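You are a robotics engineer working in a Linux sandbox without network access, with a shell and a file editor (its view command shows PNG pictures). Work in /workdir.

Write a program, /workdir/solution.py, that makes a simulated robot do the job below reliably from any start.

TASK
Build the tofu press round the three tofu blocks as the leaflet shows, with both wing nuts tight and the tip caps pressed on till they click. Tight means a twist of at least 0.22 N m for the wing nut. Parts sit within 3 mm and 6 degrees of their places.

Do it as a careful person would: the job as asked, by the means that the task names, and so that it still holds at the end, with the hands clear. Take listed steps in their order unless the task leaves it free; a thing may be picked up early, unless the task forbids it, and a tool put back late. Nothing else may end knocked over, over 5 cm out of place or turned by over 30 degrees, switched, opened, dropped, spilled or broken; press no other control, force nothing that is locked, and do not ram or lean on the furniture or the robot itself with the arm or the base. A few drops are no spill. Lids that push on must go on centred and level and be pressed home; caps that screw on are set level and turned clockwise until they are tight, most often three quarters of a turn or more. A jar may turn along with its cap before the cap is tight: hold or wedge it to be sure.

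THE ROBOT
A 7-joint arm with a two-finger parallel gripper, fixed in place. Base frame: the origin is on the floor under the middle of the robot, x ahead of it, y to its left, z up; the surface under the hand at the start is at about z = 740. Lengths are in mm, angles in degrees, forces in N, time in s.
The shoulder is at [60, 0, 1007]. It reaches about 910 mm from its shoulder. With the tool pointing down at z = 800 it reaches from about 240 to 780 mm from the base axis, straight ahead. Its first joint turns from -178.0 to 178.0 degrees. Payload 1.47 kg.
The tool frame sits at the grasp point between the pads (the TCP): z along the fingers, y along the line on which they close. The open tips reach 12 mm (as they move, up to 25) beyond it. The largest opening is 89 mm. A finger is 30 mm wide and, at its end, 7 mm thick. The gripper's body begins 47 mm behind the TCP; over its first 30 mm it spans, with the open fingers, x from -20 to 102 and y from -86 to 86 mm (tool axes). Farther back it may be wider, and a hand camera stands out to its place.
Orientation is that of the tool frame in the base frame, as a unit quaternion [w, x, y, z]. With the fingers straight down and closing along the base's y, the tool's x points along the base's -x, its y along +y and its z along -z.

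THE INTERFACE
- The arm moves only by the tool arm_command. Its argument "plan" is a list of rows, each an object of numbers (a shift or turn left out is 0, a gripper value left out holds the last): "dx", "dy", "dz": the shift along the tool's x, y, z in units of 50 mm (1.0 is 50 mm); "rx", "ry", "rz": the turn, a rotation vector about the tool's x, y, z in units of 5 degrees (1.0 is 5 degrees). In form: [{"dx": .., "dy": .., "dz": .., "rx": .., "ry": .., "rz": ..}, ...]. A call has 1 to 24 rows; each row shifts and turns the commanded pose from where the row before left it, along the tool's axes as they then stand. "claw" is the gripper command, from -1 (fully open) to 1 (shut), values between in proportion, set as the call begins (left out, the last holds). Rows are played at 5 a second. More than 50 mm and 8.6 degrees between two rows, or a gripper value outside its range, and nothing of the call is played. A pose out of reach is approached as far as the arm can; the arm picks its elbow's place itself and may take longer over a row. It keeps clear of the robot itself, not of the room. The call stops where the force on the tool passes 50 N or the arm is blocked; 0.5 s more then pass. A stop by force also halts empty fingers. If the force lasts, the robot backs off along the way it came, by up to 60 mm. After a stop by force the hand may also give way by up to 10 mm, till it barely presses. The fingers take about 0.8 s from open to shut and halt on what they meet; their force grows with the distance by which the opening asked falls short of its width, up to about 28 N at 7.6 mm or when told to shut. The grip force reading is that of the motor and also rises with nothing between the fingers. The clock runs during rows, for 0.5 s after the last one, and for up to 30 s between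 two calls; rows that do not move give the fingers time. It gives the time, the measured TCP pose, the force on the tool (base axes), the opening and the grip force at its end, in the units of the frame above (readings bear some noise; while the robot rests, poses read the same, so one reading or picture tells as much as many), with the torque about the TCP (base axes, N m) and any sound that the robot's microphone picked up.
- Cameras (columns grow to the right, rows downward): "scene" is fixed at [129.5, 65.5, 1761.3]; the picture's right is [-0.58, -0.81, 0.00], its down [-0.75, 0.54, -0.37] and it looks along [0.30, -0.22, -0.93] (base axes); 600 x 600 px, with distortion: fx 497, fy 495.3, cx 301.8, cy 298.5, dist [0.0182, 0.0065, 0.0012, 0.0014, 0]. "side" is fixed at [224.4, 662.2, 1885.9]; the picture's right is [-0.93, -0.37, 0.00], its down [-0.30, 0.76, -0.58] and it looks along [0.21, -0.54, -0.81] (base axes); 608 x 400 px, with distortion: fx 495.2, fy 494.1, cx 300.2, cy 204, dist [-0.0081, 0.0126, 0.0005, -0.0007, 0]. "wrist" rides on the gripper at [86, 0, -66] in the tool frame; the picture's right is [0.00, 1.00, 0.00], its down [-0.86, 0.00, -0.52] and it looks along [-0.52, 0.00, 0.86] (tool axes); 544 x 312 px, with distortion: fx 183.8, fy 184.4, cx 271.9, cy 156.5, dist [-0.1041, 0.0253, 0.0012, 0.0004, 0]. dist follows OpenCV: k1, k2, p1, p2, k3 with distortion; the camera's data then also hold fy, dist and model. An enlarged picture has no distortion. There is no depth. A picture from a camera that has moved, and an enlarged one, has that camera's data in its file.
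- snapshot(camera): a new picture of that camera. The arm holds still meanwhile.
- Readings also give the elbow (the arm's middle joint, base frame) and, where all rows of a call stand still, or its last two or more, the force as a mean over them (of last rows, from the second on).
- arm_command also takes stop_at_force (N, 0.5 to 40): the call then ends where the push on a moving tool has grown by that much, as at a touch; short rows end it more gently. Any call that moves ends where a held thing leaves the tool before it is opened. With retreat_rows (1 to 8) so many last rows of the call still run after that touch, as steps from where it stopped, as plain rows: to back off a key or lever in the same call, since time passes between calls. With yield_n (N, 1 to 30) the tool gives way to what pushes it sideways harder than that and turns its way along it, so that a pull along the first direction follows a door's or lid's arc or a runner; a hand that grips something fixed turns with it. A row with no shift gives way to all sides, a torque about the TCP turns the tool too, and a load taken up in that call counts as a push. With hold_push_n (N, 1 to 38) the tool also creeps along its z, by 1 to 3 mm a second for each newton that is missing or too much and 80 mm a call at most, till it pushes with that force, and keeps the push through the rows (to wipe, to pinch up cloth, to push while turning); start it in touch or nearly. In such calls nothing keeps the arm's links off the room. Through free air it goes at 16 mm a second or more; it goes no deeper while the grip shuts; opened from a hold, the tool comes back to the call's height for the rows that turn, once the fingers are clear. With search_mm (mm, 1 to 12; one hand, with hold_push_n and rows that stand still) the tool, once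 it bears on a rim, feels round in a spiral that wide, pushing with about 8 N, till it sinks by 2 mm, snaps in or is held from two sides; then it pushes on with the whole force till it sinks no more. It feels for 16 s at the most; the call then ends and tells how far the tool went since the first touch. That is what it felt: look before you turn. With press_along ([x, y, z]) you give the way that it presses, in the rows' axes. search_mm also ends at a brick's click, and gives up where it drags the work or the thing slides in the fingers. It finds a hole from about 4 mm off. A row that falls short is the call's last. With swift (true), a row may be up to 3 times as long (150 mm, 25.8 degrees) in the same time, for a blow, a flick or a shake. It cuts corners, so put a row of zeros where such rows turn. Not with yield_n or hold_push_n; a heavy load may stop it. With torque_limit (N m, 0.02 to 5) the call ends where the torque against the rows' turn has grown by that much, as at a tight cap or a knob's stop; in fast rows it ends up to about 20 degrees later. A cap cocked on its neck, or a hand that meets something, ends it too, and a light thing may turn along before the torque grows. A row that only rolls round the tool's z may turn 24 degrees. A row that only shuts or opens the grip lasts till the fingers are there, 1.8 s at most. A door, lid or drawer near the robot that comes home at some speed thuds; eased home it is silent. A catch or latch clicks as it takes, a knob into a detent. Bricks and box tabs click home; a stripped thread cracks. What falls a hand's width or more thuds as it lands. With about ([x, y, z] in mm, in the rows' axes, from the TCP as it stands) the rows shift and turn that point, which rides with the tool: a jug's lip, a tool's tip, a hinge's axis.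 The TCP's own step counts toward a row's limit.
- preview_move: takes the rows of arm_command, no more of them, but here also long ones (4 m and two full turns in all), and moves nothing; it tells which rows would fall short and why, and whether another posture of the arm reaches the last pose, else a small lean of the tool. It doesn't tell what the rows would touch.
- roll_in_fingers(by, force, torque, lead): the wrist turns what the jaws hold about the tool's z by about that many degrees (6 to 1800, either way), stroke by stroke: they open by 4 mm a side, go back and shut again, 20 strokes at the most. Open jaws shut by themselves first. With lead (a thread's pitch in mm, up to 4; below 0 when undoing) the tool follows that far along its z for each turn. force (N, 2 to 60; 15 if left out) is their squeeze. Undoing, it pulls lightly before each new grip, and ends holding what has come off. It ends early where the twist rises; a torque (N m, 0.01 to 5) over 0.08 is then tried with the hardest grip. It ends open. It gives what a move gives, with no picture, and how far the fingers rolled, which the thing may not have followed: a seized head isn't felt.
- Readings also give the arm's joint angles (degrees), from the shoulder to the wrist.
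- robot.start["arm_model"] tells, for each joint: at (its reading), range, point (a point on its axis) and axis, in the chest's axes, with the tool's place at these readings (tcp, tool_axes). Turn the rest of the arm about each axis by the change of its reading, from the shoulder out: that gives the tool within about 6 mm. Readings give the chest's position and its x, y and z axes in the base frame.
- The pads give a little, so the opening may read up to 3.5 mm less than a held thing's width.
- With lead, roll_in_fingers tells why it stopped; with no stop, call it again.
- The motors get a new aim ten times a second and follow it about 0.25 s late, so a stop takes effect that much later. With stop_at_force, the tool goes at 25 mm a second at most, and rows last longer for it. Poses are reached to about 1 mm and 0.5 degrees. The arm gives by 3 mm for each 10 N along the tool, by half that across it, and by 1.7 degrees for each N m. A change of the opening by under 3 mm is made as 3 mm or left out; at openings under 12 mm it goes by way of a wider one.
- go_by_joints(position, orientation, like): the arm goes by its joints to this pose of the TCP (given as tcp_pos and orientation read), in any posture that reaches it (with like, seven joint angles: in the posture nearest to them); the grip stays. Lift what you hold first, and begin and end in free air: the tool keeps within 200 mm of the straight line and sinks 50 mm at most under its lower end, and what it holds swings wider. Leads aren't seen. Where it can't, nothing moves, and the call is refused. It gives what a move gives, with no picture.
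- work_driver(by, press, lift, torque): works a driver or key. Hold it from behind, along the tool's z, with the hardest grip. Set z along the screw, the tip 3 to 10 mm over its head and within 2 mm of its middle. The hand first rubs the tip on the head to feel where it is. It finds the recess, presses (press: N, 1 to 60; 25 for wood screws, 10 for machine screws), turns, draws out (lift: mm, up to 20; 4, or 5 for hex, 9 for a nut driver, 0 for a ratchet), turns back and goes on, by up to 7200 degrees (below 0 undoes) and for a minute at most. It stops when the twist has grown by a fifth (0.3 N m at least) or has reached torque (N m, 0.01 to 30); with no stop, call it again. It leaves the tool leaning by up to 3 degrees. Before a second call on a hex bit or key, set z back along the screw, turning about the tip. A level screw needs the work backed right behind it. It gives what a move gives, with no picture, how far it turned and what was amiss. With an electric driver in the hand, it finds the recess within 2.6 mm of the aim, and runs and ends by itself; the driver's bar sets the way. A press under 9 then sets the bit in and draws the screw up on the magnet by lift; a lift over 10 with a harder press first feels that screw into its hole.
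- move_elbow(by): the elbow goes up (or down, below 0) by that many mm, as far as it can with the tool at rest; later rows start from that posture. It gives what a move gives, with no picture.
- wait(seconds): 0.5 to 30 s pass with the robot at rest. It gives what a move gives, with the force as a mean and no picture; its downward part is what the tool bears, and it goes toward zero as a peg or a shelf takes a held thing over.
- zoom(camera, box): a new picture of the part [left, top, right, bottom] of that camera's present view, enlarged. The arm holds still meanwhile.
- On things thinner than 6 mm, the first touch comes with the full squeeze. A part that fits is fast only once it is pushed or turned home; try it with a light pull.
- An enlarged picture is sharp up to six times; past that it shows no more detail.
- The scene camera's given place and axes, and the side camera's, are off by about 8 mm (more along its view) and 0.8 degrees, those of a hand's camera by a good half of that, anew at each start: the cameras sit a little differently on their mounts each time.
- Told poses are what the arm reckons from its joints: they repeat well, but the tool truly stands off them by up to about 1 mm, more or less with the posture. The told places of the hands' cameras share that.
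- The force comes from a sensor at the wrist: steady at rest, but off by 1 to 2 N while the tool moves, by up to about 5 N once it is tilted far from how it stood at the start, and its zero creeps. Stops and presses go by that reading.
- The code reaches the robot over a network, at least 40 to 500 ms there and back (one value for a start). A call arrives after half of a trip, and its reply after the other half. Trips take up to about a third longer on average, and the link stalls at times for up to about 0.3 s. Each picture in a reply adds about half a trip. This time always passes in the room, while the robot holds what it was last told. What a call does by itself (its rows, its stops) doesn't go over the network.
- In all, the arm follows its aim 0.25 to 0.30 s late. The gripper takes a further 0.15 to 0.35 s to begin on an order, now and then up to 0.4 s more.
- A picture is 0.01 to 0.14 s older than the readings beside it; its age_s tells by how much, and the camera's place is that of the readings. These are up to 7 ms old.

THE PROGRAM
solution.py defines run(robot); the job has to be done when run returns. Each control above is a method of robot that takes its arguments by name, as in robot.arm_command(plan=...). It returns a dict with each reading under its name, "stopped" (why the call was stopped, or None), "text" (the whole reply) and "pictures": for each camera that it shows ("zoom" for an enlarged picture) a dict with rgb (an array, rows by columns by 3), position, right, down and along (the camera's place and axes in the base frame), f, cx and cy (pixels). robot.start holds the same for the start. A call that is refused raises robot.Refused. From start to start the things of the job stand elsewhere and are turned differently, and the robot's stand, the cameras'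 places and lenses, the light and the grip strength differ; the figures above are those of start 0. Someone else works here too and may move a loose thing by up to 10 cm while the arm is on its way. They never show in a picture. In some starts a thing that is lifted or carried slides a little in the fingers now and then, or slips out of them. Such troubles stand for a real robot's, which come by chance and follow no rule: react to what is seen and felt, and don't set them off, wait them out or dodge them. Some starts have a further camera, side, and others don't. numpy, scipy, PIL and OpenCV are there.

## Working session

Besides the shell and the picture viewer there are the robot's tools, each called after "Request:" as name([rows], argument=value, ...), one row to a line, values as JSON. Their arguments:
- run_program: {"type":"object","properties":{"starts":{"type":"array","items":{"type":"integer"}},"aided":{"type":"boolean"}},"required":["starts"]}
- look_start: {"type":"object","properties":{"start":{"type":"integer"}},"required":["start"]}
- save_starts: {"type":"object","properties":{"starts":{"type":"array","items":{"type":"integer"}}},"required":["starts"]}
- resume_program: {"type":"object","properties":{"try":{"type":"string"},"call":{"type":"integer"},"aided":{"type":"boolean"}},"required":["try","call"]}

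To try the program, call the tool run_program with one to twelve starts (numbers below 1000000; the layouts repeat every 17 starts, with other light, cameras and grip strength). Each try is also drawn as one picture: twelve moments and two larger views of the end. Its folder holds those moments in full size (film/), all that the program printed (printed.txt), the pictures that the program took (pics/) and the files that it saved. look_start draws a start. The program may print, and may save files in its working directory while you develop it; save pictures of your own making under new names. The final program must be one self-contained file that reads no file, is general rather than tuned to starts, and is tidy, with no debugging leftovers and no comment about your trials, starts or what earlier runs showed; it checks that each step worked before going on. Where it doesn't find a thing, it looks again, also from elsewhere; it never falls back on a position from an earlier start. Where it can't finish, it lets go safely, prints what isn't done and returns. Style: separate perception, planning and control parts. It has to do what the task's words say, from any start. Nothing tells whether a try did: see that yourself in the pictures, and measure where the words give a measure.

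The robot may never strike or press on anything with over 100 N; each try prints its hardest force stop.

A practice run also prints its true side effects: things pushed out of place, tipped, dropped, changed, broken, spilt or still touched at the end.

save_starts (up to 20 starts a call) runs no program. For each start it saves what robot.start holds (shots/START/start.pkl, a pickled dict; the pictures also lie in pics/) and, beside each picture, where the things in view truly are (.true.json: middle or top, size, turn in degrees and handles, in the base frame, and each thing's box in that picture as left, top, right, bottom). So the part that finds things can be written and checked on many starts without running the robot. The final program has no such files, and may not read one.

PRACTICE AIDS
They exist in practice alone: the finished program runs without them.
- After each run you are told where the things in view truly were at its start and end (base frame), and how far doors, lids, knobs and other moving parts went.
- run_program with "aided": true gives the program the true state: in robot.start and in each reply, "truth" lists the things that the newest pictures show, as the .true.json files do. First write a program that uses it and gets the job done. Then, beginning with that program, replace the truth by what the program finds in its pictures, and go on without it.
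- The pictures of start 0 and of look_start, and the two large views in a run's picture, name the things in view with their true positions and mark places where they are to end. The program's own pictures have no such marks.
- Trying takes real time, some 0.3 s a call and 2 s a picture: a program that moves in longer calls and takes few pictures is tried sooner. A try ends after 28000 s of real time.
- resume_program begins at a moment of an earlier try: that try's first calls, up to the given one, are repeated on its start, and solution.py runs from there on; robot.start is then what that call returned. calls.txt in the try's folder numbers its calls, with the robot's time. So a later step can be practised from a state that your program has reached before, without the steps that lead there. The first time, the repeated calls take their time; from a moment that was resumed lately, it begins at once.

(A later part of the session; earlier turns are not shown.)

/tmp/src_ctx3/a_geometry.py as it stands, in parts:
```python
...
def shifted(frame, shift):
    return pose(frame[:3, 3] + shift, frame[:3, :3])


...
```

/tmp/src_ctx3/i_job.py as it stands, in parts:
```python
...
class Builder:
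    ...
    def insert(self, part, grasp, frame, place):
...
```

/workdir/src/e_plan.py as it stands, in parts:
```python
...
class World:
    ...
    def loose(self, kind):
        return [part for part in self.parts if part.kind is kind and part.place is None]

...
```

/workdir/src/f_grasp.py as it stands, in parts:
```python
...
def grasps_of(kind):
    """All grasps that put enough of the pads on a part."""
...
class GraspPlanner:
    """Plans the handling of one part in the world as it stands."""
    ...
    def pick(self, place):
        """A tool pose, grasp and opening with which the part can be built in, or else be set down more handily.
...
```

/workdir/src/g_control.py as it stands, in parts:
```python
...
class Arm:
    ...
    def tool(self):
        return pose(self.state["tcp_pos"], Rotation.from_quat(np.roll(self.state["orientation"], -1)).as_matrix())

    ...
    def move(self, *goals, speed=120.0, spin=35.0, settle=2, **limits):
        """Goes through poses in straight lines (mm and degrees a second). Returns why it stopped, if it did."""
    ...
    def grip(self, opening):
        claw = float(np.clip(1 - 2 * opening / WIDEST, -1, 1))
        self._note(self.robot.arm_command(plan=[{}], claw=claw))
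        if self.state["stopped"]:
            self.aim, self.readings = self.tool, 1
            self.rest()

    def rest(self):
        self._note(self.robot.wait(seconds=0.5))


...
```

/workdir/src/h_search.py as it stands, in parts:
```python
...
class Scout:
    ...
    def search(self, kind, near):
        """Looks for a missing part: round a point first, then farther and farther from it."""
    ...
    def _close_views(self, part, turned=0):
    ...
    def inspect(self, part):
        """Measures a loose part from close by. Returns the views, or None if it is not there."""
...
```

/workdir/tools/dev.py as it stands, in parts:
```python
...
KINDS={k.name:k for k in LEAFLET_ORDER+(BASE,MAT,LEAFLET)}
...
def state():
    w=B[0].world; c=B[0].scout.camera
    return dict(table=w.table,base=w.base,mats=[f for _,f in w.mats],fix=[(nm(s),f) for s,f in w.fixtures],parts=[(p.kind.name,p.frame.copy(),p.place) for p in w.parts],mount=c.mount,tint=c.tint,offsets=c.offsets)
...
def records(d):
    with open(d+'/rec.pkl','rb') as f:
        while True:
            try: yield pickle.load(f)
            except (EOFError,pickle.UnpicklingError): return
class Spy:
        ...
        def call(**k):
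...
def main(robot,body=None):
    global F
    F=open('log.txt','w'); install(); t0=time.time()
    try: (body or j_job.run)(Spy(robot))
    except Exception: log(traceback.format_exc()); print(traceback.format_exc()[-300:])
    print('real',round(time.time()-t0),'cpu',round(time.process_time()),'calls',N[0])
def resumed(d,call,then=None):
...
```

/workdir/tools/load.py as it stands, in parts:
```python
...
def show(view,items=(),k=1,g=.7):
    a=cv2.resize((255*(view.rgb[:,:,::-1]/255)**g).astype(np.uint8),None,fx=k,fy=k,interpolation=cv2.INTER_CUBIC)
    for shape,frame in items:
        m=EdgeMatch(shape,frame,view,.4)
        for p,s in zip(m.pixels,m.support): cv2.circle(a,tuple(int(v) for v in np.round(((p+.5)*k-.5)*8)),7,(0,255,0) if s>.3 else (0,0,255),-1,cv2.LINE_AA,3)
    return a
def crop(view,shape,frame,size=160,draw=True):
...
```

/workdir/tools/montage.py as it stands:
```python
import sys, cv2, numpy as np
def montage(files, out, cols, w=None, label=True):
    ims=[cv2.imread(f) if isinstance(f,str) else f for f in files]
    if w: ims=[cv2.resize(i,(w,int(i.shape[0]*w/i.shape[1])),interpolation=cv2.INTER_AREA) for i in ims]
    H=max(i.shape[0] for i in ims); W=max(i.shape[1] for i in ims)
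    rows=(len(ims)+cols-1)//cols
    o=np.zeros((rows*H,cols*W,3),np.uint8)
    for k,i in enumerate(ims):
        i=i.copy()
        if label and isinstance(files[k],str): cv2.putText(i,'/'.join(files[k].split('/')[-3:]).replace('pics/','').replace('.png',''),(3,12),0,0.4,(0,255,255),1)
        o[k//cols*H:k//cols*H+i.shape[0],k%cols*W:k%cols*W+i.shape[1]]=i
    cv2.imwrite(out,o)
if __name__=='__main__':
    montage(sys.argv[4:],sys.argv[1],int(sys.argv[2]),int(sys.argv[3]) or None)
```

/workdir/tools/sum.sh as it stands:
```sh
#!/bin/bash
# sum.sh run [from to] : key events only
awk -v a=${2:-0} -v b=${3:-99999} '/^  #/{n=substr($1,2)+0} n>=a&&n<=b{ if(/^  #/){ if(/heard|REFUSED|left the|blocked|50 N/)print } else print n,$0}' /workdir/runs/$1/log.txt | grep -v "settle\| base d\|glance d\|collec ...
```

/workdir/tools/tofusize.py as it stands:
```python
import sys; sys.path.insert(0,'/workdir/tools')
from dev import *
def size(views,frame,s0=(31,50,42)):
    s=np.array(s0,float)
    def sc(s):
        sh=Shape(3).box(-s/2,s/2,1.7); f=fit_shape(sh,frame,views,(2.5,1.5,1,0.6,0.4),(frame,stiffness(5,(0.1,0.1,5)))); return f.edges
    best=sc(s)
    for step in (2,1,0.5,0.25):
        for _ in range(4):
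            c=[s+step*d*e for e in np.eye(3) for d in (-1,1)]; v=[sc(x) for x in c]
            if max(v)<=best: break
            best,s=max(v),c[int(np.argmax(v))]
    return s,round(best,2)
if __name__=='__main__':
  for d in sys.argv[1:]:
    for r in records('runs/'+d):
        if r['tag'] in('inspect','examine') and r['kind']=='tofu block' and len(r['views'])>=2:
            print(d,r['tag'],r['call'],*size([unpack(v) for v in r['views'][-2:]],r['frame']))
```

```bash
cd /workdir; cat > tools/raw.sh <<'E'
#!/bin/bash
awk -v a=$2 -v b=$3 '/^  #/{n=substr($1,2)+0} n>=a&&n<=b' /workdir/runs/$1/log.txt | sed "s/stopped in row/row/; s/the force on the tool changed by as much as was asked[^[]*/F/; s/; the commanded pose is now the measured one//; s/'//g; s/stop_at_force/sf/; s/the held thing //; s/  */ /g; s/\(\.[0-9]\)[0-9]\([],]\)/\1\2/g" | cut -c1-130
E
chmod +x tools/raw.sh; tools/raw.sh 018_start103 136 161;  grep -h "claw.: \(0.01\|-0.06\|0.08\|0.15\|0.3.\|0.4.\|0.5.\)}" -A1 runs/018_start10[2456]/log.txt | grep -v "^--" | awk '{printf "%s%s %s %s%s", ($2=="arm1"?"\n"$4" ":""), "", $(($2=="arm1")?9:7), $(($2=="arm1")?10:8), (/STOP/?" L ":" | ")}' | tr -d '}' | paste - - - | cut -c1-130
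```

```text
 #136 arm6 {sf: 4} t182 [702.5,230.7,783.9] F[0.5,-0.3,-0.3] T-0.02 w64.0 g0.1 
 #137 arm1 {claw: -0.27} t183 [702.4,230.6,783.9] F[0.5,-0.4,-0.4] T-0.01 w56.8 g0.1 
 #138 arm1 {claw: -0.2} t184 [702.4,230.6,783.9] F[0.5,-0.4,-0.4] T-0.01 w52.8 g0.0 
 #139 arm1 {claw: -0.13} t186 [702.4,230.5,783.9] F[0.5,-0.5,-0.3] T-0.02 w50.1 g0.2 
 #140 arm1 {claw: -0.06} t187 [702.4,230.6,784.1] F[0.5,-0.4,-0.1] T-0.01 w47.6 g1.3 
 #141 wai t188 [702.4,230.6,784.1] F[0.6,-0.1,0.0] T-0.01 w47.6 g1.0 
 #142 arm1 {claw: 0.01} t191 [701.6,230.1,783.2] F[0.3,-0.3,0.4] T-0.01 w54.0 g0.1 STOP row 1: left the tool 
 #143 wai t192 [701.9,230.1,784.1] F[0.5,0.2,1.2] T-0.01 w45.2 g3.3 
 #144 wai t193 [701.9,230.1,784.0] F[1.1,0.5,2.0] T-0.01 w45.2 g3.2 
 #145 arm5 t195 [701.4,229.8,807.9] F[0.5,-0.1,-0.7] T-0.01 w45.2 g3.1 
 #146 wai t196 [701.4,229.9,807.9] F[0.5,-0.1,-0.9] T-0.01 w45.2 g2.6 
 held tofu block 0.49 d[ 0.22 -0.19 0. ] r[-0. 0.03 -0. ] 0.0s
 #148 go_ t197 [701.2,230.3,949.7] F[0.4,0.1,-0.3] T-0.01 w45.2 g2.5 
 #149 go_ t199 [487.1,410.9,950.2] F[1.0,-0.2,-0.5] T-0.02 w45.2 g2.5 
 #150 go_ t200 [486.9,410.7,847.6] F[0.2,0.2,-0.5] T-0.02 w45.2 g2.2 
 #151 wai t202 [487.1,410.8,848.0] F[0.4,0.1,-0.5] T-0.01 w45.2 g2.6 
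 held tofu block 0.54 d[ 0.19 -0.03 0. ] r[-0. 0.04 -0. ] 0.0s
 base d[-0.19 -0.3 0. ] r[-0. 0. -0.0]
 #156 arm4 t204 [488.4,411.2,848.6] F[0.3,-0.3,-0.9] T-0.01 w45.2 g2.5 
 #157 arm4 t206 [487.8,411.4,849.4] F[0.6,-0.1,-0.8] T0.0 w45.2 g2.4 
 #158 arm4 t207 [487.5,410.9,848.9] F[0.6,-0.2,-0.8] T-0.02 w45.2 g2.3 
 settle d[ 0.18 0.2 -0.5] r[ 0.11 -0.29 -0.2]
 #159 arm24 {sf: 2} t212 [488.1,410.1,814.6] F[0.3,-0.1,-0.6] T-0.01 w45.2 g2.9 
 #160 arm13 {sf: 2} t216 [489.2,410.4,800.3] F[0.4,-0.5,0.8] T-0.01 w45.2 g2.8 
 feel tofu block h-0.0 calls 2 at [-1.88 -0.76 46.9] aim [-0.19 -0.3 47. ]
 #161 arm1 {claw: -0.31} t217 [488.9,410.3,799.2] F[0.5,-0.4,0.5] T0.0 w58.0 g0.2 
	-0.06  w47.7 g1.5 |  w47.7 g1.1 | 	0.01  w44.8 g3.9 |  w44.8 g3.1 | 
-0.06  w47.7 g1.2 |  w47.7 g1.3 | 	0.01  w44.8 g3.9 |  w44.8 g3.4 | 	-0.06  w45.2 g0.1 |  w47.7 g1.2 | 
0.01  w44.8 g3.1 |  w44.8 g3.6 | 	0.46  w23.9 g0.0 |  w23.9 g0.0 | 	0.59  w18.1 g0.1 |  w18.1 g0.1 | 
0.46  w23.6 g0.1 |  w23.6 g0.0 | 	0.59  w18.1 g0.1 |  w18.1 g0.2 | 	0.46  w24.3 g0.0 |  w24.3 g0.1 | 
0.59  w18.1 g0.1 |  w18.1 g0.0 | 	0.46  w23.6 g0.0 |  w23.6 g0.1 | 	0.59  w18.1 g0.2 |  w18.1 g0.2 | 
0.32  w30.0 g0.0 |  w30.0 g0.1 | 	0.32  w30.4 g0.1 |  w30.4 g0.1 | 	0.46  w24.3 g0.0 |  w24.3 g0.0 | 
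0.32  w30.0 g0.0 |  w30.0 g0.1 | 	0.46  w24.3 g0.0 |  w24.3 g0.1 | 	-0.06  w47.6 g1.6 |  w47.6 g1.7 | 
0.01  w44.9 g3.4 |  w44.9 g3.6 | 	-0.06  w47.3 g1.1 |  w47.3 g1.6 | 	0.01  w44.9 g3.0 |  w44.9 g4.3 | 
-0.06  w41.5 g10.6 |  w47.6 g1.3 | 	0.01  w44.9 g3.3 |  w44.9 g3.5 | 	-0.06  w47.3 g1.6 |  w47.3 g1.2 | 
0.01  w44.5 g3.5 |  w44.5 g3.8 | 	-0.06  w46.9 g2.2 |  w46.9 g2.0 | 	0.01  w45.2 g3.3 |  w45.2 g3.4 | 
0.46  w24.1 g0.0 |  w24.1 g0.1 | 	0.59  w18.0 g0.0 |  w18.0 g0.0 | 	0.46  w23.5 g0.1 |  w23.5 g0.1 | 
0.59  w18.0 g0.6 |  w18.0 g0.0 | 	0.46  w23.5 g0.1 |  w23.5 g0.2 | 	0.59  w18.0 g0.1 |  w18.0 g0.0 | 
0.46  w24.5 g0.0 |  w24.5 g0.1 | 	0.59  w18.0 g0.0 |  w18.0 g0.1 | 	0.32  w29.9 g0.0 |  w29.9 g0.1 | 
-0.06  w47.7 g1.3 |  w47.7 g1.6 | 	0.01  w44.8 g3.7 |  w44.8 g3.2 | 	-0.06  w48.1 g1.0 L  w48.1 g1.6 | 
0.01  w44.5 g3.5 |  w44.5 g3.7 | 	-0.06  w47.7 g1.2 |  w47.7 g1.0 | 	0.01  w44.8 g2.9 |  w44.8 g3.0 | 
0.36  w28.9 g2.0 |  w28.9 g1.6 | 	0.43  w24.3 g0.1 |  w26.4 g3.6 | 	-0.06  w46.7 g1.7 |  w46.7 g2.3 | 
0.01  w45.2 g3.2 |  w45.2 g3.2 | 	0.46  w23.6 g0.1 |  w23.6 g0.1 | 	0.59  w18.1 g0.2 |  w18.1 g0.0 | 
0.46  w23.9 g0.0 |  w23.9 g0.0 | 	0.59  w18.1 g0.1 |  w18.1 g0.1 | 	0.46  w23.9 g0.1 |  w23.9 g0.1 | 
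0.59  w18.1 g0.2 |  w18.1 g0.1 | 	0.46  w23.9 g0.1 |  w23.9 g0.1 | 	0.59  w18.1 g0.1 |  w18.1 g0.1 | 
0.32  w30.0 g0.1 |  w30.0 g0.0 | 	0.32  w30.4 g0.1 |  w30.4 g0.0 | 	0.46  w24.3 g0.1 |  w24.3 g0.0 | 
0.32  w29.6 g0.0 |  w29.6 g0.1 | 	0.46  w24.3 g0.1 |  w24.3 g0.0 | 	0.36  w28.9 g2.2 |  w28.9 g2.2 | 
0.43  w26.8 g5.1 |  w26.8 g5.8 | 	-0.06  w48.0 g1.3 L  w48.0 g1.4 | 	0.01  w44.9 g2.7 |  w45.2 g2.9 | 
0.36  w29.6 g2.9 |  w29.6 g2.7 | 	-0.06  w46.4 g6.6 |  w47.6 g0.9 | 	0.01  w44.9 g2.9 |  w44.9 g3.9 | 
0.46  w24.4 g0.1 |  w24.4 g0.1 | 	0.59  w17.9 g0.1 |  w17.9 g0.0 | 	0.46  w24.1 g0.1 |  w24.1 g0.1 | 
0.59  w17.9 g0.0 |  w17.9 g0.1 | 	0.46  w24.1 g0.1 |  w24.1 g0.1 | 	0.59  w17.9 g0.1 |  w17.9 g0.0 | 
0.46  w24.1 g0.1 |  w24.1 g0.1 | 	0.59  w17.9 g0.1 |  w17.9 g0.1 | 	0.32  w30.0 g0.0 |  w30.0 g0.2 | 
0.37  w27.6 g0.1 |  w27.6 g0.1 | 	0.37  w28.3 g0.1 |  w28.3 g0.1 | 	0.37  w28.3 g0.1 |  w28.3 g0.0 | 
0.37  w28.3 g0.0 |  w28.3 g0.1 | 		
```

```bash
cd /workdir && f(){ tools/raw.sh $1 $2 $3 | grep "#" | sed 's/ T[-0-9.]* / /; s/\[[-0-9.]*,[-0-9.]*,\([0-9.]*\)\] F/z\1 F/; s/STOP.*left.*/LEFT/'; echo; }; f 018_start103 193 206; f 018_start103 271 286; f 018_start104 143 150; python tools/tofusize.py 018_start10{2,4,5,6} | grep examine | cut -c5-70;  python tools/tofusize.py 018_start103 | head -8 | cut -c5-70
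```

```text
 #193 arm1 {claw: -0.06} t263 z799.5 F[0.4,-0.1,-0.1] w46.8 g1.7 
 #194 wai t264 z799.5 F[0.5,-0.0,0.1] w46.8 g1.7 
 #195 arm1 {claw: 0.01} t266 z798.7 F[0.4,-0.0,0.3] w45.6 g2.1 LEFT
 #196 wai t267 z799.2 F[0.3,-0.2,-0.2] w39.3 g12.4 
 #197 wai t268 z799.7 F[0.2,-0.3,0.1] w39.6 g14.7 
 #198 arm8 t270 z850.1 F[0.2,-0.2,-0.9] w44.5 g2.7 
 #199 wai t272 z850.0 F[0.2,-0.3,-0.9] w44.5 g2.4 
 #200 arm3 t273 z860.1 F[0.5,0.0,-0.8] w44.5 g2.6 
 #201 go_ t274 z950.2 F[0.2,0.1,-0.5] w44.5 g3.0 
 #202 go_ t277 z950.4 F[0.3,-0.2,-1.0] w44.5 g2.6 
 #203 go_ t278 z809.1 F[0.0,0.0,-1.3] w44.5 g2.7 
 #204 arm4 {sf: 2.5} t280 z790.6 F[0.7,-0.2,-1.1] w44.5 g2.7 
 #205 arm6 {sf: 2.5} t282 z785.7 F[0.2,0.1,1.0] w44.5 g3.0 STOP row 6: F
 #206 arm1 {claw: -0.31} t283 z785.7 F[0.3,0.0,0.3] w58.4 g0.1 

 #271 arm1 {claw: -0.06} t374 z782.1 F[0.6,-0.0,0.1] w46.8 g1.8 
 #272 wai t376 z782.1 F[0.9,-0.1,0.6] w46.8 g1.6 
 #273 arm1 {claw: 0.01} t378 z780.7 F[0.6,-0.2,0.5] w45.6 g1.6 LEFT
 #274 wai t379 z781.0 F[0.6,-0.1,-0.1] w43.6 g12.7 
 #275 wai t380 z781.0 F[0.6,-0.2,-0.0] w40.8 g15.4 
 #276 arm5 t381 z791.6 F[1.0,0.0,-0.9] w44.9 g2.2 LEFT
 #277 arm5 {sf: 15} t382 z805.1 F[0.4,-0.3,-1.2] w44.9 g1.8 
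 #278 wai t384 z805.1 F[0.4,-0.3,-1.1] w44.9 g1.3 
 #279 arm5 t385 z830.3 F[0.4,-0.0,-0.9] w44.9 g1.3 
 #280 go_ t386 z870.2 F[0.5,-0.4,-0.9] w44.9 g1.9 
 #281 go_ t389 z869.6 F[0.4,-0.1,-0.8] w44.9 g1.9 
 #282 go_ t390 z805.8 F[0.4,-0.1,-0.6] w44.9 g2.2 
 #283 arm4 {sf: 2.5} t392 z787.0 F[0.7,-0.3,-0.8] w44.9 g1.7 
 #284 arm6 {sf: 2.5} t394 z780.9 F[0.4,0.0,-0.0] w44.9 g2.1 
 #285 arm1 {claw: -0.31} t395 z780.9 F[0.5,-0.0,-0.1] w58.0 g0.1 
 #286 arm6 t397 z824.6 F[0.2,-0.3,-0.2] w58.0 g0.1 

 #143 wai t182 z783.8 F[0.4,-0.0,0.8] w47.6 g1.7 
 #144 arm1 {claw: 0.01} t183 z784.0 F[0.3,0.0,0.8] w44.9 g3.4 
 #145 wai t184 z784.0 F[0.1,0.1,0.9] w44.9 g3.6 
 #146 arm5 t186 z808.7 F[-0.0,0.1,-0.3] w44.9 g3.3 
 #147 wai t187 z808.5 F[0.0,0.1,-0.4] w44.9 g3.1 
 #149 go_ t188 z949.8 F[-0.1,0.0,-0.8] w44.9 g3.2 
 #150 go_ t190 z963.1 F[1.9,1.8,3.0] w43.5 g0.1 LEFT

start102 examine 173 [31.   50.25 48.  ] 0.64
start102 examine 222 [31.5  50.25 47.75] 0.74
start102 examine 269 [31.75 50.25 45.25] 0.74
start104 examine 271 [31.  50.5 49. ] 0.58
start104 examine 320 [31.5  50.25 48.75] 0.7
start104 examine 373 [31.5  50.25 44.25] 0.72
start105 examine 175 [31.25 50.   43.5 ] 0.6
start105 examine 308 [31.5 50.  48. ] 0.74
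start105 examine 388 [30.5  50.75 42.25] 0.74
start106 examine 168 [31.   49.75 44.  ] 0.59
start106 examine 247 [31.25 50.25 43.5 ] 0.75
start106 examine 326 [31.5 50.  44.5] 0.71
start103 inspect 130 [31.   50.   41.25] 0.59
start103 examine 172 [31.5 49.5 47.5] 0.6
start103 inspect 182 [31.25 49.75 44.75] 0.61
start103 inspect 214 [31.   49.25 41.25] 0.62
start103 examine 255 [31.5 49.5 43.5] 0.6
start103 inspect 261 [31.   50.25 41.75] 0.64
start103 inspect 293 [31.   48.5  41.25] 0.6
start103 inspect 359 [31.5  46.   41.75] 0.14
```

```bash
cd /workdir && cat > solution.py <<'E'
import sys; sys.path.insert(0,'/workdir/tools')
import dev, tofusize
from dev import *
def then(b):
    a=b.arm; TOFU.holds=TOFU.holds[:1]; grasps_of.cache_clear()
    parts=sorted(b.world.loose(TOFU),key=lambda p:np.linalg.norm(p.frame[:2,3]))
    def test(part,plans):
        def close(kind,width):
            home=a.aim
            for steps in plans:
                out=[]
                for n in range(5):
                    s=''
                    for d in steps:
                        if d=='up': a.move(shifted(home,4*Z),speed=20); continue
                        a.state=a.robot.arm_command(plan=[{}],claw=1-2*(width-d)/WIDEST)
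                        for k in range(1 if d<0 else 3):
                            if k: a.rest()
                            if d>0: s+='L' if a.state['stopped'] else 'X' if not -0.8<a.opening-width+d<1.7 or a.squeeze>6 else '.'
                        if d>0: s+=' '
                    out.append(s+str(a.squeeze))
                    if 'up' in steps: a.move(home,speed=20)
                    a.grip(width+7)
                print(steps,' | '.join(out))
            return False
        b.fitter._close=close
        views=b.scout.inspect(part)
        try: b.fitter.pick(part,views,GraspPlanner(b.world,part).pick(TOFU.places[1]))
        except Setback as e: print(e,tofusize.size(b.scout._close_views(part),part.frame))
    test(parts[0],[(-2.3,0.8,3.9),(-1.4,1.7,4.8)]); test(parts[1],[(-0.3,2.8,'up',5.9)]); test(parts[2],[(-2.3,0.8,3.9,'up',7),(-0.3,2.8,5.9)])
def run(robot): dev.main(robot,dev.resumed('018_start103',124,then))
E
```

```text
(no output)
```

Request:
resume_program(try="018_start103", call=124)

```text
start 103: the program ran to its end; ended at 418 s after 193 calls; force stops 0; side effects: none; picture: runs/020_start103/film.png
truly, at the start (base frame, mm): tofu press base middle [490.0, 409.0, 815.0], turned 143.0 degrees; drain plate middle [580.0, 209.0, 755.0], turned -136.0 degrees; tofu block middle [677.0, 301.0, 771.0], turned 82.0 degrees; tofu block middle [768.0, 280.0, 761.0], turned -143.0 degrees; tofu block middle [704.0, 228.0, 771.0], turned 150.0 degrees; long wall middle [248.0, 640.0, 780.0], turned -37.0 degrees; short wall middle [177.0, 544.0, 780.0], turned -37.0 degrees; long wall middle [284.0, 688.0, 780.0], turned -37.0 degrees; short wall middle [213.0, 592.0, 780.0], turned -37.0 degrees; press block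 middle [730.0, 81.0, 766.0], turned 81.0 degrees; cross bar middle [201.0, 432.0, 761.0], turned 159.0 degrees; nylon washer middle [467.0, 100.0, 754.0], turned 170.0 degrees; nylon washer middle [532.0, 76.0, 754.0], turned -125.0 degrees; wing nut middle [682.0, 11.0, 760.0], turned 126.0 degrees; tip cap middle [649.0, -35.0, 758.0], turned -94.0 degrees; wing nut middle [569.0, 103.0, 760.0], turned 115.0 degrees
truly, at the end (base frame, mm): tofu press base middle [490.0, 409.0, 815.0], turned 143.0 degrees; drain plate middle [489.0, 410.0, 761.0], turned 143.0 degrees; tofu block middle [677.0, 301.0, 771.0], turned 82.0 degrees; tofu block middle [854.0, 256.0, 761.0], turned -140.0 degrees; tofu block middle [705.0, 227.0, 771.0], turned 150.0 degrees; long wall middle [248.0, 640.0, 780.0], turned -37.0 degrees; short wall middle [177.0, 544.0, 780.0], turned -37.0 degrees; long wall middle [284.0, 688.0, 780.0], turned -37.0 degrees; short wall middle [213.0, 592.0, 780.0], turned -37.0 degrees; press block middle [730.0, 81.0, 766.0], turned 81.0 degrees; cross bar middle [201.0, 432.0, 761.0], turned 159.0 degrees; nylon washer middle [467.0, 100.0, 754.0], turned 170.0 degrees; nylon washer middle [532.0, 76.0, 754.0], turned -125.0 degrees; wing nut middle [682.0, 11.0, 760.0], turned 126.0 degrees; tip cap middle [649.0, -35.0, 758.0], turned -94.0 degrees; wing nut middle [569.0, 103.0, 760.0], turned 115.0 degrees
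(-2.3, 0.8, 3.9) ... L.. 1.5 | ... XXX 3.2 | ... L.. 1.9 | ... ... 3.4 | ... L.. 2.5
(-1.4, 1.7, 4.8) X.. ... 4.2 | ... ... 4.1 | X.. ... 4.2 | ... L.. 1.9 | ... L.. 2.4
the fingers missed the tofu block (array([31.  , 49.75, 41.25]), 0.59)
(-0.3, 2.8, 'up', 5.9) ... L.. 2.0 | ... LX. 3.2 | XXX ... 2.8 | ... L.X 8.8 | XXX ... 2.9
the fingers missed the tofu block (array([31.  , 48.75, 41.5 ]), 0.65)
the tofu block has moved (array([34., 51., 43.]), 0.12)
real 302 cpu 5 calls 317
```

```bash
cd /workdir; f(){ tools/raw.sh $1 $2 $3 | grep -v "collect" | sed 's/ T[-0-9.]* / /; s/STOP.*left the tool/LEFT/' | cut -c1-105; echo; }; f 018_start104 573 580;  f 018_start106 517 523; f 018_start106 759 764; tools/sum.sh 018_start104 581 606 90; tools/sum.sh 018_start106 524 548 90; tools/sum.sh 018_start106 765 800 90
```

```text
 #573 arm1 {claw: 1.0} t706 [437.2,-379.7,789.6] F[-0.5,-0.0,-0.0] w22.1 g28.1 
 #574 arm5 t708 [437.2,-379.3,814.9] F[-0.3,0.0,-0.8] w22.1 g27.9 
 #575 wai t709 [437.2,-379.4,814.8] F[-0.3,-0.0,-0.9] w22.1 g27.9 
 held press block 0.54 d[ 0.03 -0.28 0. ] r[-0. 0.13 -0.0] 0.1s
 #579 go_ t710 [438.3,-379.7,909.8] F[-0.9,-0.2,0.1] w0.0 g20.2 LEFT 
 SETBACK left the tool
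 #580 arm5 t712 [438.2,-379.7,934.7] F[-0.3,0.1,-0.1] w0.0 g20.4 

 #517 wai t665 [772.6,-25.0,815.6] F[0.2,0.5,-0.5] w22.0 g28.1 
 held press block 0.55 d[ 0.09 -0.69 -0. ] r[-0. -0.03 -0.0] 0.1s
 #521 go_ t667 [746.5,-24.3,911.3] F[0.2,0.5,-0.3] w22.0 g27.3 
 #522 go_ t669 [605.1,218.6,916.7] F[0.8,-0.7,0.0] w0.0 g22.5 LEFT 
 SETBACK left the tool
 #523 arm5 t670 [605.7,222.6,942.7] F[0.2,0.3,0.3] w0.0 g22.5 

 #759 arm5 t952 [561.2,-69.9,805.0] F[-0.0,0.1,0.0] w41.2 g28.0 
 #760 wai t953 [561.2,-69.9,804.9] F[0.0,0.1,-0.0] w41.2 g28.7 
 held wing nut 0.64 d[-0.21 -0.5 -0. ] r[ 0. -0.02 0.2] 0.0s
 #762 go_ t955 [560.9,-69.8,871.8] F[0.3,0.2,0.4] w41.2 g28.1 
 #763 go_ t956 [533.0,144.0,919.2] F[-0.3,5.2,2.0] w0.0 g18.4 LEFT [heard=thud]
 SETBACK left the tool
 #764 arm5 t958 [535.0,134.5,942.6] F[0.1,-0.0,0.3] w0.0 g18.0 

595 find press block (438.0 -390.8 766.4 y168.3 t0.0)0.51 2s
604 inspect press block 0.53 (437.7 -390.7 765.7 y168.1 t0.0) moved 0.6
604 plan press block (437.7 -390.7 789.8 y-11.9 t0.0v) load[0. 0. 23.76] w22 open36
538 find press block 3s
779 find nut (518.8 115.4 750.4 y17.6 t87.3v)0.49 2s
788 inspect nut 0.51 (519.1 114.7 751.0 y17.2 t89.6v) moved 1.9
788 plan nut (501.8 109.2 772.6 y16.7 t40.1v) load[0. 0. 28.18] w20 open34
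800 SETBACK the fingers missed the nut
```

```bash
cd /workdir; for r in 102 104 105 106; do grep -h "examine" runs/018_start$r/log.txt | sed 's/ examine //; s/ block//; s/nylon //; s/drain //; s/wing //; s/tip //; s/ wall//; s/cross //; s/\(\.[0-9]\)[0-9]*\( *[] -]\)/\1\2/3g; s/  */ /g; s/d\[ */[/; s/0\././g' | tr '\n' ';' | cut -c1-900; echo; echo; done; tools/sum.sh 018_start104 200 213 90; tools/sum.sh 018_start105 228 244 90
```

```text
plate .87 .89 [-.2 .3 .1 ] a.2;tofu .53 .83 [1.9 .7 -.4] a.3;tofu .59 .83 [.1 .1 -.5] a.3;tofu .58 .85 [-1.5 -.2 -.4] a.4;long .72 .97 [-.0 -.0 -.7] a.2;long .74 .98 [.1 .0 -.6] a.1;short .62 .71 [-.4 .1 -1.1 ] a.2;short .57 .84 [.1 .5 -.4 ] a.1;press .59 .87 [-.0 .5 -.5] a.4;bar .69 .82 [.0 .2 -1.0] a.4;washer .57 .72 [.5 .2 -.5] a.2;washer .54 .69 [.4 .4 -.2] a.2;nut .71 .94 [.0 -.2 7.0] a.2;nut .68 .94 [-.0 -.3 -.4] a.2;nut .68 .92 [.2 .2 7.1] a.1;nut .67 .93 [-.1 .1 -.4] a.5;cap .58 .86 [-.2 -.3 .6] a.1;cap .56 .85 [.3 -.4 -.6] a.1;cap .54 .85 [-.1 .1 .7] a.2;cap .52 .84 [-.0 .1 -.4] a.1;


plate .81 .93 [.2 -.5 .3] a.2;tofu .49 .87 [1.4 -1.0 -.6] a.4;tofu .62 .92 [-1.7 -.3 .0] a.6;tofu .61 .84 [-.1 -1.4 -.4] a.3;long .71 .96 [-.2 -.8 -.8] a.4;long .74 .97 [-.0 -.8 -.4] a.4;short .52 .88 [-.3 -.1 -.5] a.3;short .55 .71 [-.4 .1 -.7] a.3;press .58 .91 [-.9 -.3 -.4] a.1;bar .64 .80 [-.0 -1.2 -.3] a.1;washer .40 .64 [-.1 -.3 .2] a.2;washer .34 .56 [.7 -.0 .2] a.0;


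plate .86 .99 [.7 .0 .2] a.2;tofu .51 .87 [-1.8 -.4 -.0] a.7;tofu .63 .84 [-.0 -.6 -.2] a.4;tofu .58 .85 [-1.6 .4 -.8] a.7;long .75 .98 [-.2 -.1 -.2] a.4;long .78 .98 [-.3 -.3 -.2] a.1;short .56 .79 [.5 .0 -.6] a.2;short .64 .69 [.5 .2 -.6 ] a.3;press .64 .92 [-.5 -.7 -.2] a.1;bar .64 .88 [-.6 -.2 .4] a.4;washer .67 .67 [-.3 .4 -.2] a.2;washer .57 .70 [.0 -.6 -.3] a.1;nut .70 .94 [-.0 -.1 6.8] a.3;nut .67 .93 [-.2 .0 -.4 ] a.3;nut .71 .92 [-.0 -.0 7.0] a.2;nut .68 .94 [-.2 -.1 -.1] a.4;cap .64 .96 [.0 -.0 .6] a.1;cap .63 .95 [-.2 .0 -.5] a.2;cap .63 .93 [-.1 -.2 .4] a.2;cap .63 .92 [-.3 -.3 -.5] a.1;


plate .75 .96 [.3 -.5 .4] a.4;tofu .53 .88 [-.2 -2.1 -.2] a.8;tofu .65 .82 [.3 .3 -.1] a.3;tofu .64 .89 [-.3 1.0 .2 ] a.5;long .68 .96 [-.0 .1 -.3] a.1;long .72 .96 [.0 .4 .0] a.2;short .59 .86 [-.1 .8 -.5] a.5;short .56 .76 [-.5 -.0 -.6] a.0;press .55 .86 [.0 .3 .5 ] a.4;bar .63 .90 [.3 .6 -.1] a.5;washer .59 .72 [.0 -.3 -.5] a.1;washer .57 .74 [.3 .2 -.3] a.1;


211 feel tofu h3.8 calls 8 at [-1.51 -1.24 50.76] aim [-0.82 -0.42 47.]
213 held tofu 0.49 d[-0.9 -0.06 4.77] r[0.02 1.47 -0.01]
213 SETBACK the tofu has slid in the fingers
242 feel tofu h16.3 calls 17 at [-33.69 -1.61 63.33] aim [-32.79 -0.66 47.]
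244 held tofu 0.51 d[-4.78 0.03 0.84] r[-0.02 -18.05 0.02]
244 SETBACK the tofu has slid in the fingers
```

```bash
cd /workdir && for r in 102 104 105 106; do grep -h " feel" runs/018_start$r/log.txt | awk '{for(i=1;i<=NF;i++) if($i=="calls") printf "%s %s/%s; ",substr($3=="wall"||$3=="block"?$2:$3,1,5),$(i-1),$(i+1)}'; echo; done; n=$(grep -n " tight" runs/018_start102/log.txt | head -1 | cut -d: -f1); sed -n "$((n-16)),$((n))p" runs/018_start102/log.txt | awk '/#/{for(i=1;i<=NF;i++) if($i~/^T/) printf "%s ",$i}'; echo; n=$(grep -n "snap" runs/018_start102/log.txt | head -1 | cut -d: -f1);  sed -n "$((n-9)),$((n))p" runs/018_start102/log.txt | grep -o "[0-9.]*\] F[^T]*" | tr '\n' ' '
```

```text
plate h0.1/1; tofu h-0.4/2; tofu h-0.3/2; tofu h-0.6/2; long h0.0/4; long h-1.2/2; short h-1.0/2; short h-0.6/2; press h0.3/1; bar h-0.2/4; washe h-0.1/2; washe h-0.0/2; nut h-0.1/1; nut h-0.9/1; cap h-0.3/1; cap h-0.2/1; 
plate h-0.1/1; tofu h3.8/8; tofu h0.9/2; tofu h-0.1/2; tofu h-0.4/4; long h0.0/2; long h-0.1/2; short h20.2/7; short h0.3/1; short h0.1/2; press h-0.2/1; bar h0.0/2; washe h33.6/7; washe h33.4/17; washe h0.2/13; washe h-0.5/2; 
plate h-0.4/1; tofu h-0.3/2; tofu h40.2/7; tofu h16.3/17; tofu h-0.4/2; tofu h-0.4/2; long h-0.1/4; long h-0.7/2; short h-0.3/2; short h-0.7/2; press h-0.4/1; bar h-0.3/2; washe h-1.3/2; washe h0.1/2; nut h-1.0/3; nut h-0.9/1; cap h6.7/7; cap h-0.3/5; cap h0.2/1; 
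plate h-0.1/1; tofu h-0.8/2; tofu h-0.3/2; tofu h1.0/2; long h-1.4/2; long h0.7/4; short h-1.4/2; short h-0.7/2; press h-0.5/1; bar h-0.3/2; washe h-0.2/2; washe h-0.5/2; 
T0.04 T0.01 T0.0 T0.0 T-0.03 T0.03 T0.0 T0.0 T0.0 T-0.13 T0.14 T0.17 T0.28 T0.29 T-0.01 T0.01 
922.8] F[-1.01,-0.2,11.5]  922.8] F[-1.87,-0.11,13.35]  922.7] F[-2.87,0.02,15.41]  922.7] F[-3.86,0.15,17.39]  922.7] F[-3.19,0.92,18.6]  922.6] F[-3.02,-0.1,19.77]  922.6] F[-4.83,0.0,23.42]  922.6] F[-4.17,0.81,24.82]  922.6] F[-4.89,1.11,26.63]  921.7] F[-5.0,-0.06,27.11]  
```

```bash
cd /workdir && cat > tools/feel.py <<'E'
import sys,re,numpy as np
for d in sys.argv[2:]:
    out=[]
    for l in open(d+'/log.txt'):
        if l.startswith(' plan') and 'None' not in l: t=re.search(r' t([\d.]+)',l)[1]
        if l.startswith(' settle'): s=re.search(r'd\[(.*?)\]',l)[1].split()
        if l.startswith(' feel') and re.search(sys.argv[1],l):
            a,b=[np.array(x.split(),float) for x in re.findall(r'\[(.*?)\]',l)]; out.append(f"{l.split()[1][:4]} t{t[:-2]} e{np.round(a-b,1)[:2]}")
    print(d[-3:],re.sub(r' +',' ','; '.join(out)))
E
python tools/feel.py 'tofu|plate|press' runs/018_start10{2,4,5,6}; tools/raw.sh 018_start102 155 166 | sed 's/ T[-0-9.]* / /'
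```

```text
102 drai t0 e[ 0.3 -0.2]; tofu t10 e[1.7 0.4]; tofu t0 e[0.1 0. ]; tofu t10 e[-1.9 -0.4]; pres t7 e[-0.1 0.4]
104 drai t0 e[-0.8 0. ]; tofu t10 e[-0.7 -0.8]; tofu t10 e[ 2.2 -0.3]; tofu t0 e[-0.6 0.3]; tofu t0 e[ 0.2 -0.8]; pres t0 e[-0.4 0.1]
105 drai t0 e[0.3 0.4]; tofu t10 e[-1.6 -0.1]; tofu t10 e[-0.1 -0.8]; tofu t10 e[-0.9 -1. ]; tofu t0 e[-0.3 -0.6]; tofu t0 e[0.2 0.4]; pres t5 e[-0.3 0.1]
106 drai t0 e[ 0. -0.2]; tofu t5 e[-0.4 -2.1]; tofu t0 e[ 0. -0.1]; tofu t0 e[-0.7 -0.1]; pres t12 e[-0.5 -0.2]
 #157 arm4 t217 [540.7,-77.3,849.4] F[-0.1,0.2,-0.2] w44.8 g3.4 
 #158 arm4 t218 [540.2,-76.6,849.2] F[0.0,0.2,-0.2] w44.8 g2.9 
 settle d[-0.21 -0.21 -0.3] r[-0.04 0.38 -0.0]
 #159 arm24 {sf: 2} t224 [541.8,-76.4,815.0] F[-0.4,0.1,-0.3] w44.8 g3.2 
 #160 arm13 {sf: 2} t227 [542.1,-76.3,800.5] F[-0.2,-0.1,0.5] w44.8 g3.5 STOP row 12: F
 feel tofu block h-0.4 calls 2 at [ 1.81 0.74 46.6] aim [ 0.07 0.35 47. ]
 #161 arm1 {claw: -0.31} t228 [542.1,-76.3,800.5] F[-0.1,-0.1,0.3] w57.6 g0.0 
 #162 arm6 t230 [534.0,-77.0,842.5] F[-0.0,0.1,0.3] w57.6 g0.0 
 #163 go_ t232 [534.7,-76.9,910.9] F[0.1,0.0,0.4] w57.6 g0.0 
 #164 go_ t235 [496.8,-173.8,910.6] F[0.3,-0.4,0.7] w57.6 g0.0 
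 #165 go_ t236 [496.6,-173.4,867.1] F[0.4,-0.3,0.7] w57.6 g0.1 
 #166 arm1 {claw: -1.0} t238 [496.9,-173.5,867.3] F[0.6,-0.3,0.8] w88.7 g0.1 
```

```bash
cd /workdir; tools/raw.sh 018_start104 954 955 | cut -c1-100; tools/sum.sh 018_start106 788 970 100 | grep -v "find\|SETB" | sed 's/ moved.*//; s/ open.*//' | head -24; tools/raw.sh 018_start106 795 798 | cut -c1-100
```

```text
 #954 arm24 t1150 [76.1,350.7,1117.8] F[0.6,0.9,0.5] T-0.06 w88.7 g0.1 
 #955 arm15 t1152 [-59.3,276.3,1107.6] F[0.2,1.2,0.2] T-0.11 w88.7 g0.0 
 SETBACK the arm fell short
788 inspect nut 0.51 (519.1 114.7 751.0 y17.2 t89.6v)
788 plan nut (501.8 109.2 772.6 y16.7 t40.1v) load[0. 0. 28.18] w20
808 inspect nut 0.56 (521.5 112.5 751.2 y-4.4 t89.8v)
808 plan nut (523.7 106.5 770.8 y-95.0 t8.2v) load[-4. 0. 20.21] w41.1
828 inspect nut 0.11 (522.0 110.0 754.7 y20.0 t89.6v)
828 plan nut (531.0 111.1 770.5 y-88.0 t7.7v) load[0. 0. 20.21] w41.1
849 inspect nut 0.49 (528.9 112.4 751.2 y7.3 t88.9v)
849 plan nut (540.0 113.4 775.1 y8.2 t25.0v) load[0. 0. 26.27] w20
861 held nut 0.38 d[-0.06 0.06 0.] r[0. 0.02 -0.46]
873 inspect nut 0.61 (526.9 13.9 760.6 y20.9 t89.9v)
873 plan nut (530.1 15.0 780.1 y20.9 t9.9v) load[0. 0. 19.87] w20
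883 held nut 0.64 d[0.03 -0.17 0.] r[0. -0.05 -0.]
895 inspect nut 0.58 (518.0 16.0 760.8 y0.2 t89.5v)
895 plan nut (515.8 15.8 780.6 y0.3 t6.5v) load[0. 0. 19.87] w20
905 held nut 0.61 d[0.17 -0.08 0.] r[0. 0.02 -0.52]
917 inspect nut 0.60 (527.2 15.9 761.0 y179.5 t89.7)
917 plan nut (530.8 15.9 780.6 y-0.4 t10.4v) load[0. 0. 19.87] w20
927 held nut 0.67 d[0.12 -0.09 0.] r[0. 0. -0.33]
939 inspect nut 0.58 (523.4 16.6 760.5 y-0.7 t90.0v)
939 plan nut (523.2 0.7 773.3 y89.3 t80.0v) load[-10. 0. 17.94] w41.1
 #951 go_by_joints REFUSED it found no way there; nothing
958 inspect nut 0.58 (523.4 16.7 760.4 y-0.8 t90.0)
958 plan nut (523.3 12.7 776.8 y89.2 t0.0v) load[4. 0. 16.55] w41.1
968 held nut 0.69 d[-1.34 -0.24 -0.27] r[-0.01 1.75 2.41]
 #796 arm4 {sf: 4} t994 [498.7,107.6,777.0] F[0.4,0.0,0.3] T0.0 w34.1 g0.0 
 #797 arm6 {sf: 4} t996 [501.7,109.2,773.0] F[0.2,0.0,0.3] T-0.01 w34.5 g0.1 
 #798 arm1 {claw: 1.0} t997 [501.7,109.3,773.1] F[0.2,0.1,0.3] T0.01 w15.2 g28.1 
```

```bash
cd /workdir && cat > tools/see.py <<'E'
"""see.py size run:call[:tag] ... -> /tmp/m.png crops of recorded views with the fitted model"""
import sys; sys.path.insert(0,'/workdir/tools')
from dev import *
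from load import crop,show
from montage import montage
size=int(sys.argv[1]); ims=[]
for a in sys.argv[2:]:
    d,c,*t=a.split(':'); import glob
    d=glob.glob(f'/workdir/runs/{d.split("_")[0]}_start{d.split("_")[1]}')[0]
    r=min((r for r in records(d) if r['views'] and (not t or r['tag']==t[0])),key=lambda r:abs(r['call']-int(c)))
    for v in map(unpack,r['views'][-4:]):
        if 'kind' in r and r.get('frame') is not None and size<400:
            f=v.tool@r['frame'] if r['tag']=='held' else r['frame']; ims.append(crop(v,KINDS[r['kind']].shape,f,size))
        else: a=show(v); ims.append(cv2.resize(a,(size,size*a.shape[0]//a.shape[1]),interpolation=cv2.INTER_AREA))
montage(ims,'/tmp/m.png',min(len(ims),max(1,1100//size)))
E
python tools/see.py 170 018_106:789:inspect 018_106:872:inspect 018_106:894:inspect 018_106:858:held 018_106:882:held 018_106:904:held 018_104:810:examine
```

```text
(no output)
```

View /tmp/m.png

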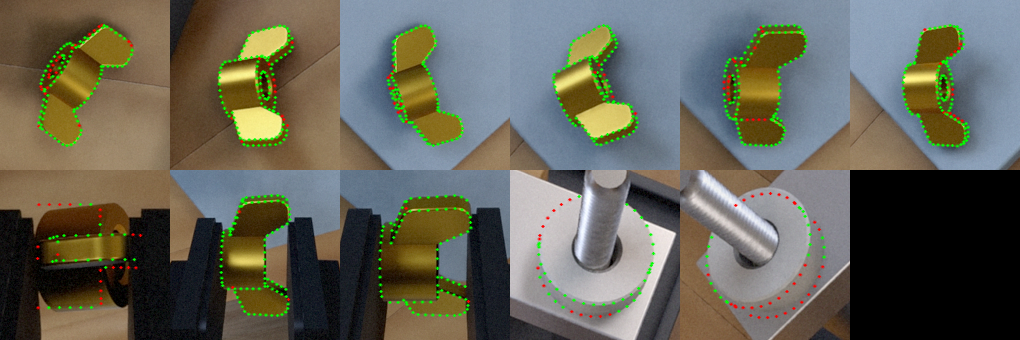

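```bash
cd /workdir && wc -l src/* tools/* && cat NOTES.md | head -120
```

```text
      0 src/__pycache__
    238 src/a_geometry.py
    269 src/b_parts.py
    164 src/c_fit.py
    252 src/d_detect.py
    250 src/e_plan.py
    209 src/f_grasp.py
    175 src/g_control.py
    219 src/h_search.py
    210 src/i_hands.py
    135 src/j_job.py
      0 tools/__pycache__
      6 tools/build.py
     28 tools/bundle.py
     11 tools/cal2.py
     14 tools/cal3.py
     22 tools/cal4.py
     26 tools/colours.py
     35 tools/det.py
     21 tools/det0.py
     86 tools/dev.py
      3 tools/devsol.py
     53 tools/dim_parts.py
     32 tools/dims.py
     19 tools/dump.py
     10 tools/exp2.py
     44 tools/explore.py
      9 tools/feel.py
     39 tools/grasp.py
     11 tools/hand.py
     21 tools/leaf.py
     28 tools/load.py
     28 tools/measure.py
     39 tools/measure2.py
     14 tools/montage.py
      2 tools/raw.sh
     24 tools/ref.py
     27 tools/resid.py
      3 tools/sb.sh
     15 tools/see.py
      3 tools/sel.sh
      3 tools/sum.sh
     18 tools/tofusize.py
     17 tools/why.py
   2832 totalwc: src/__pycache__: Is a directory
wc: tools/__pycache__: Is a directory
```

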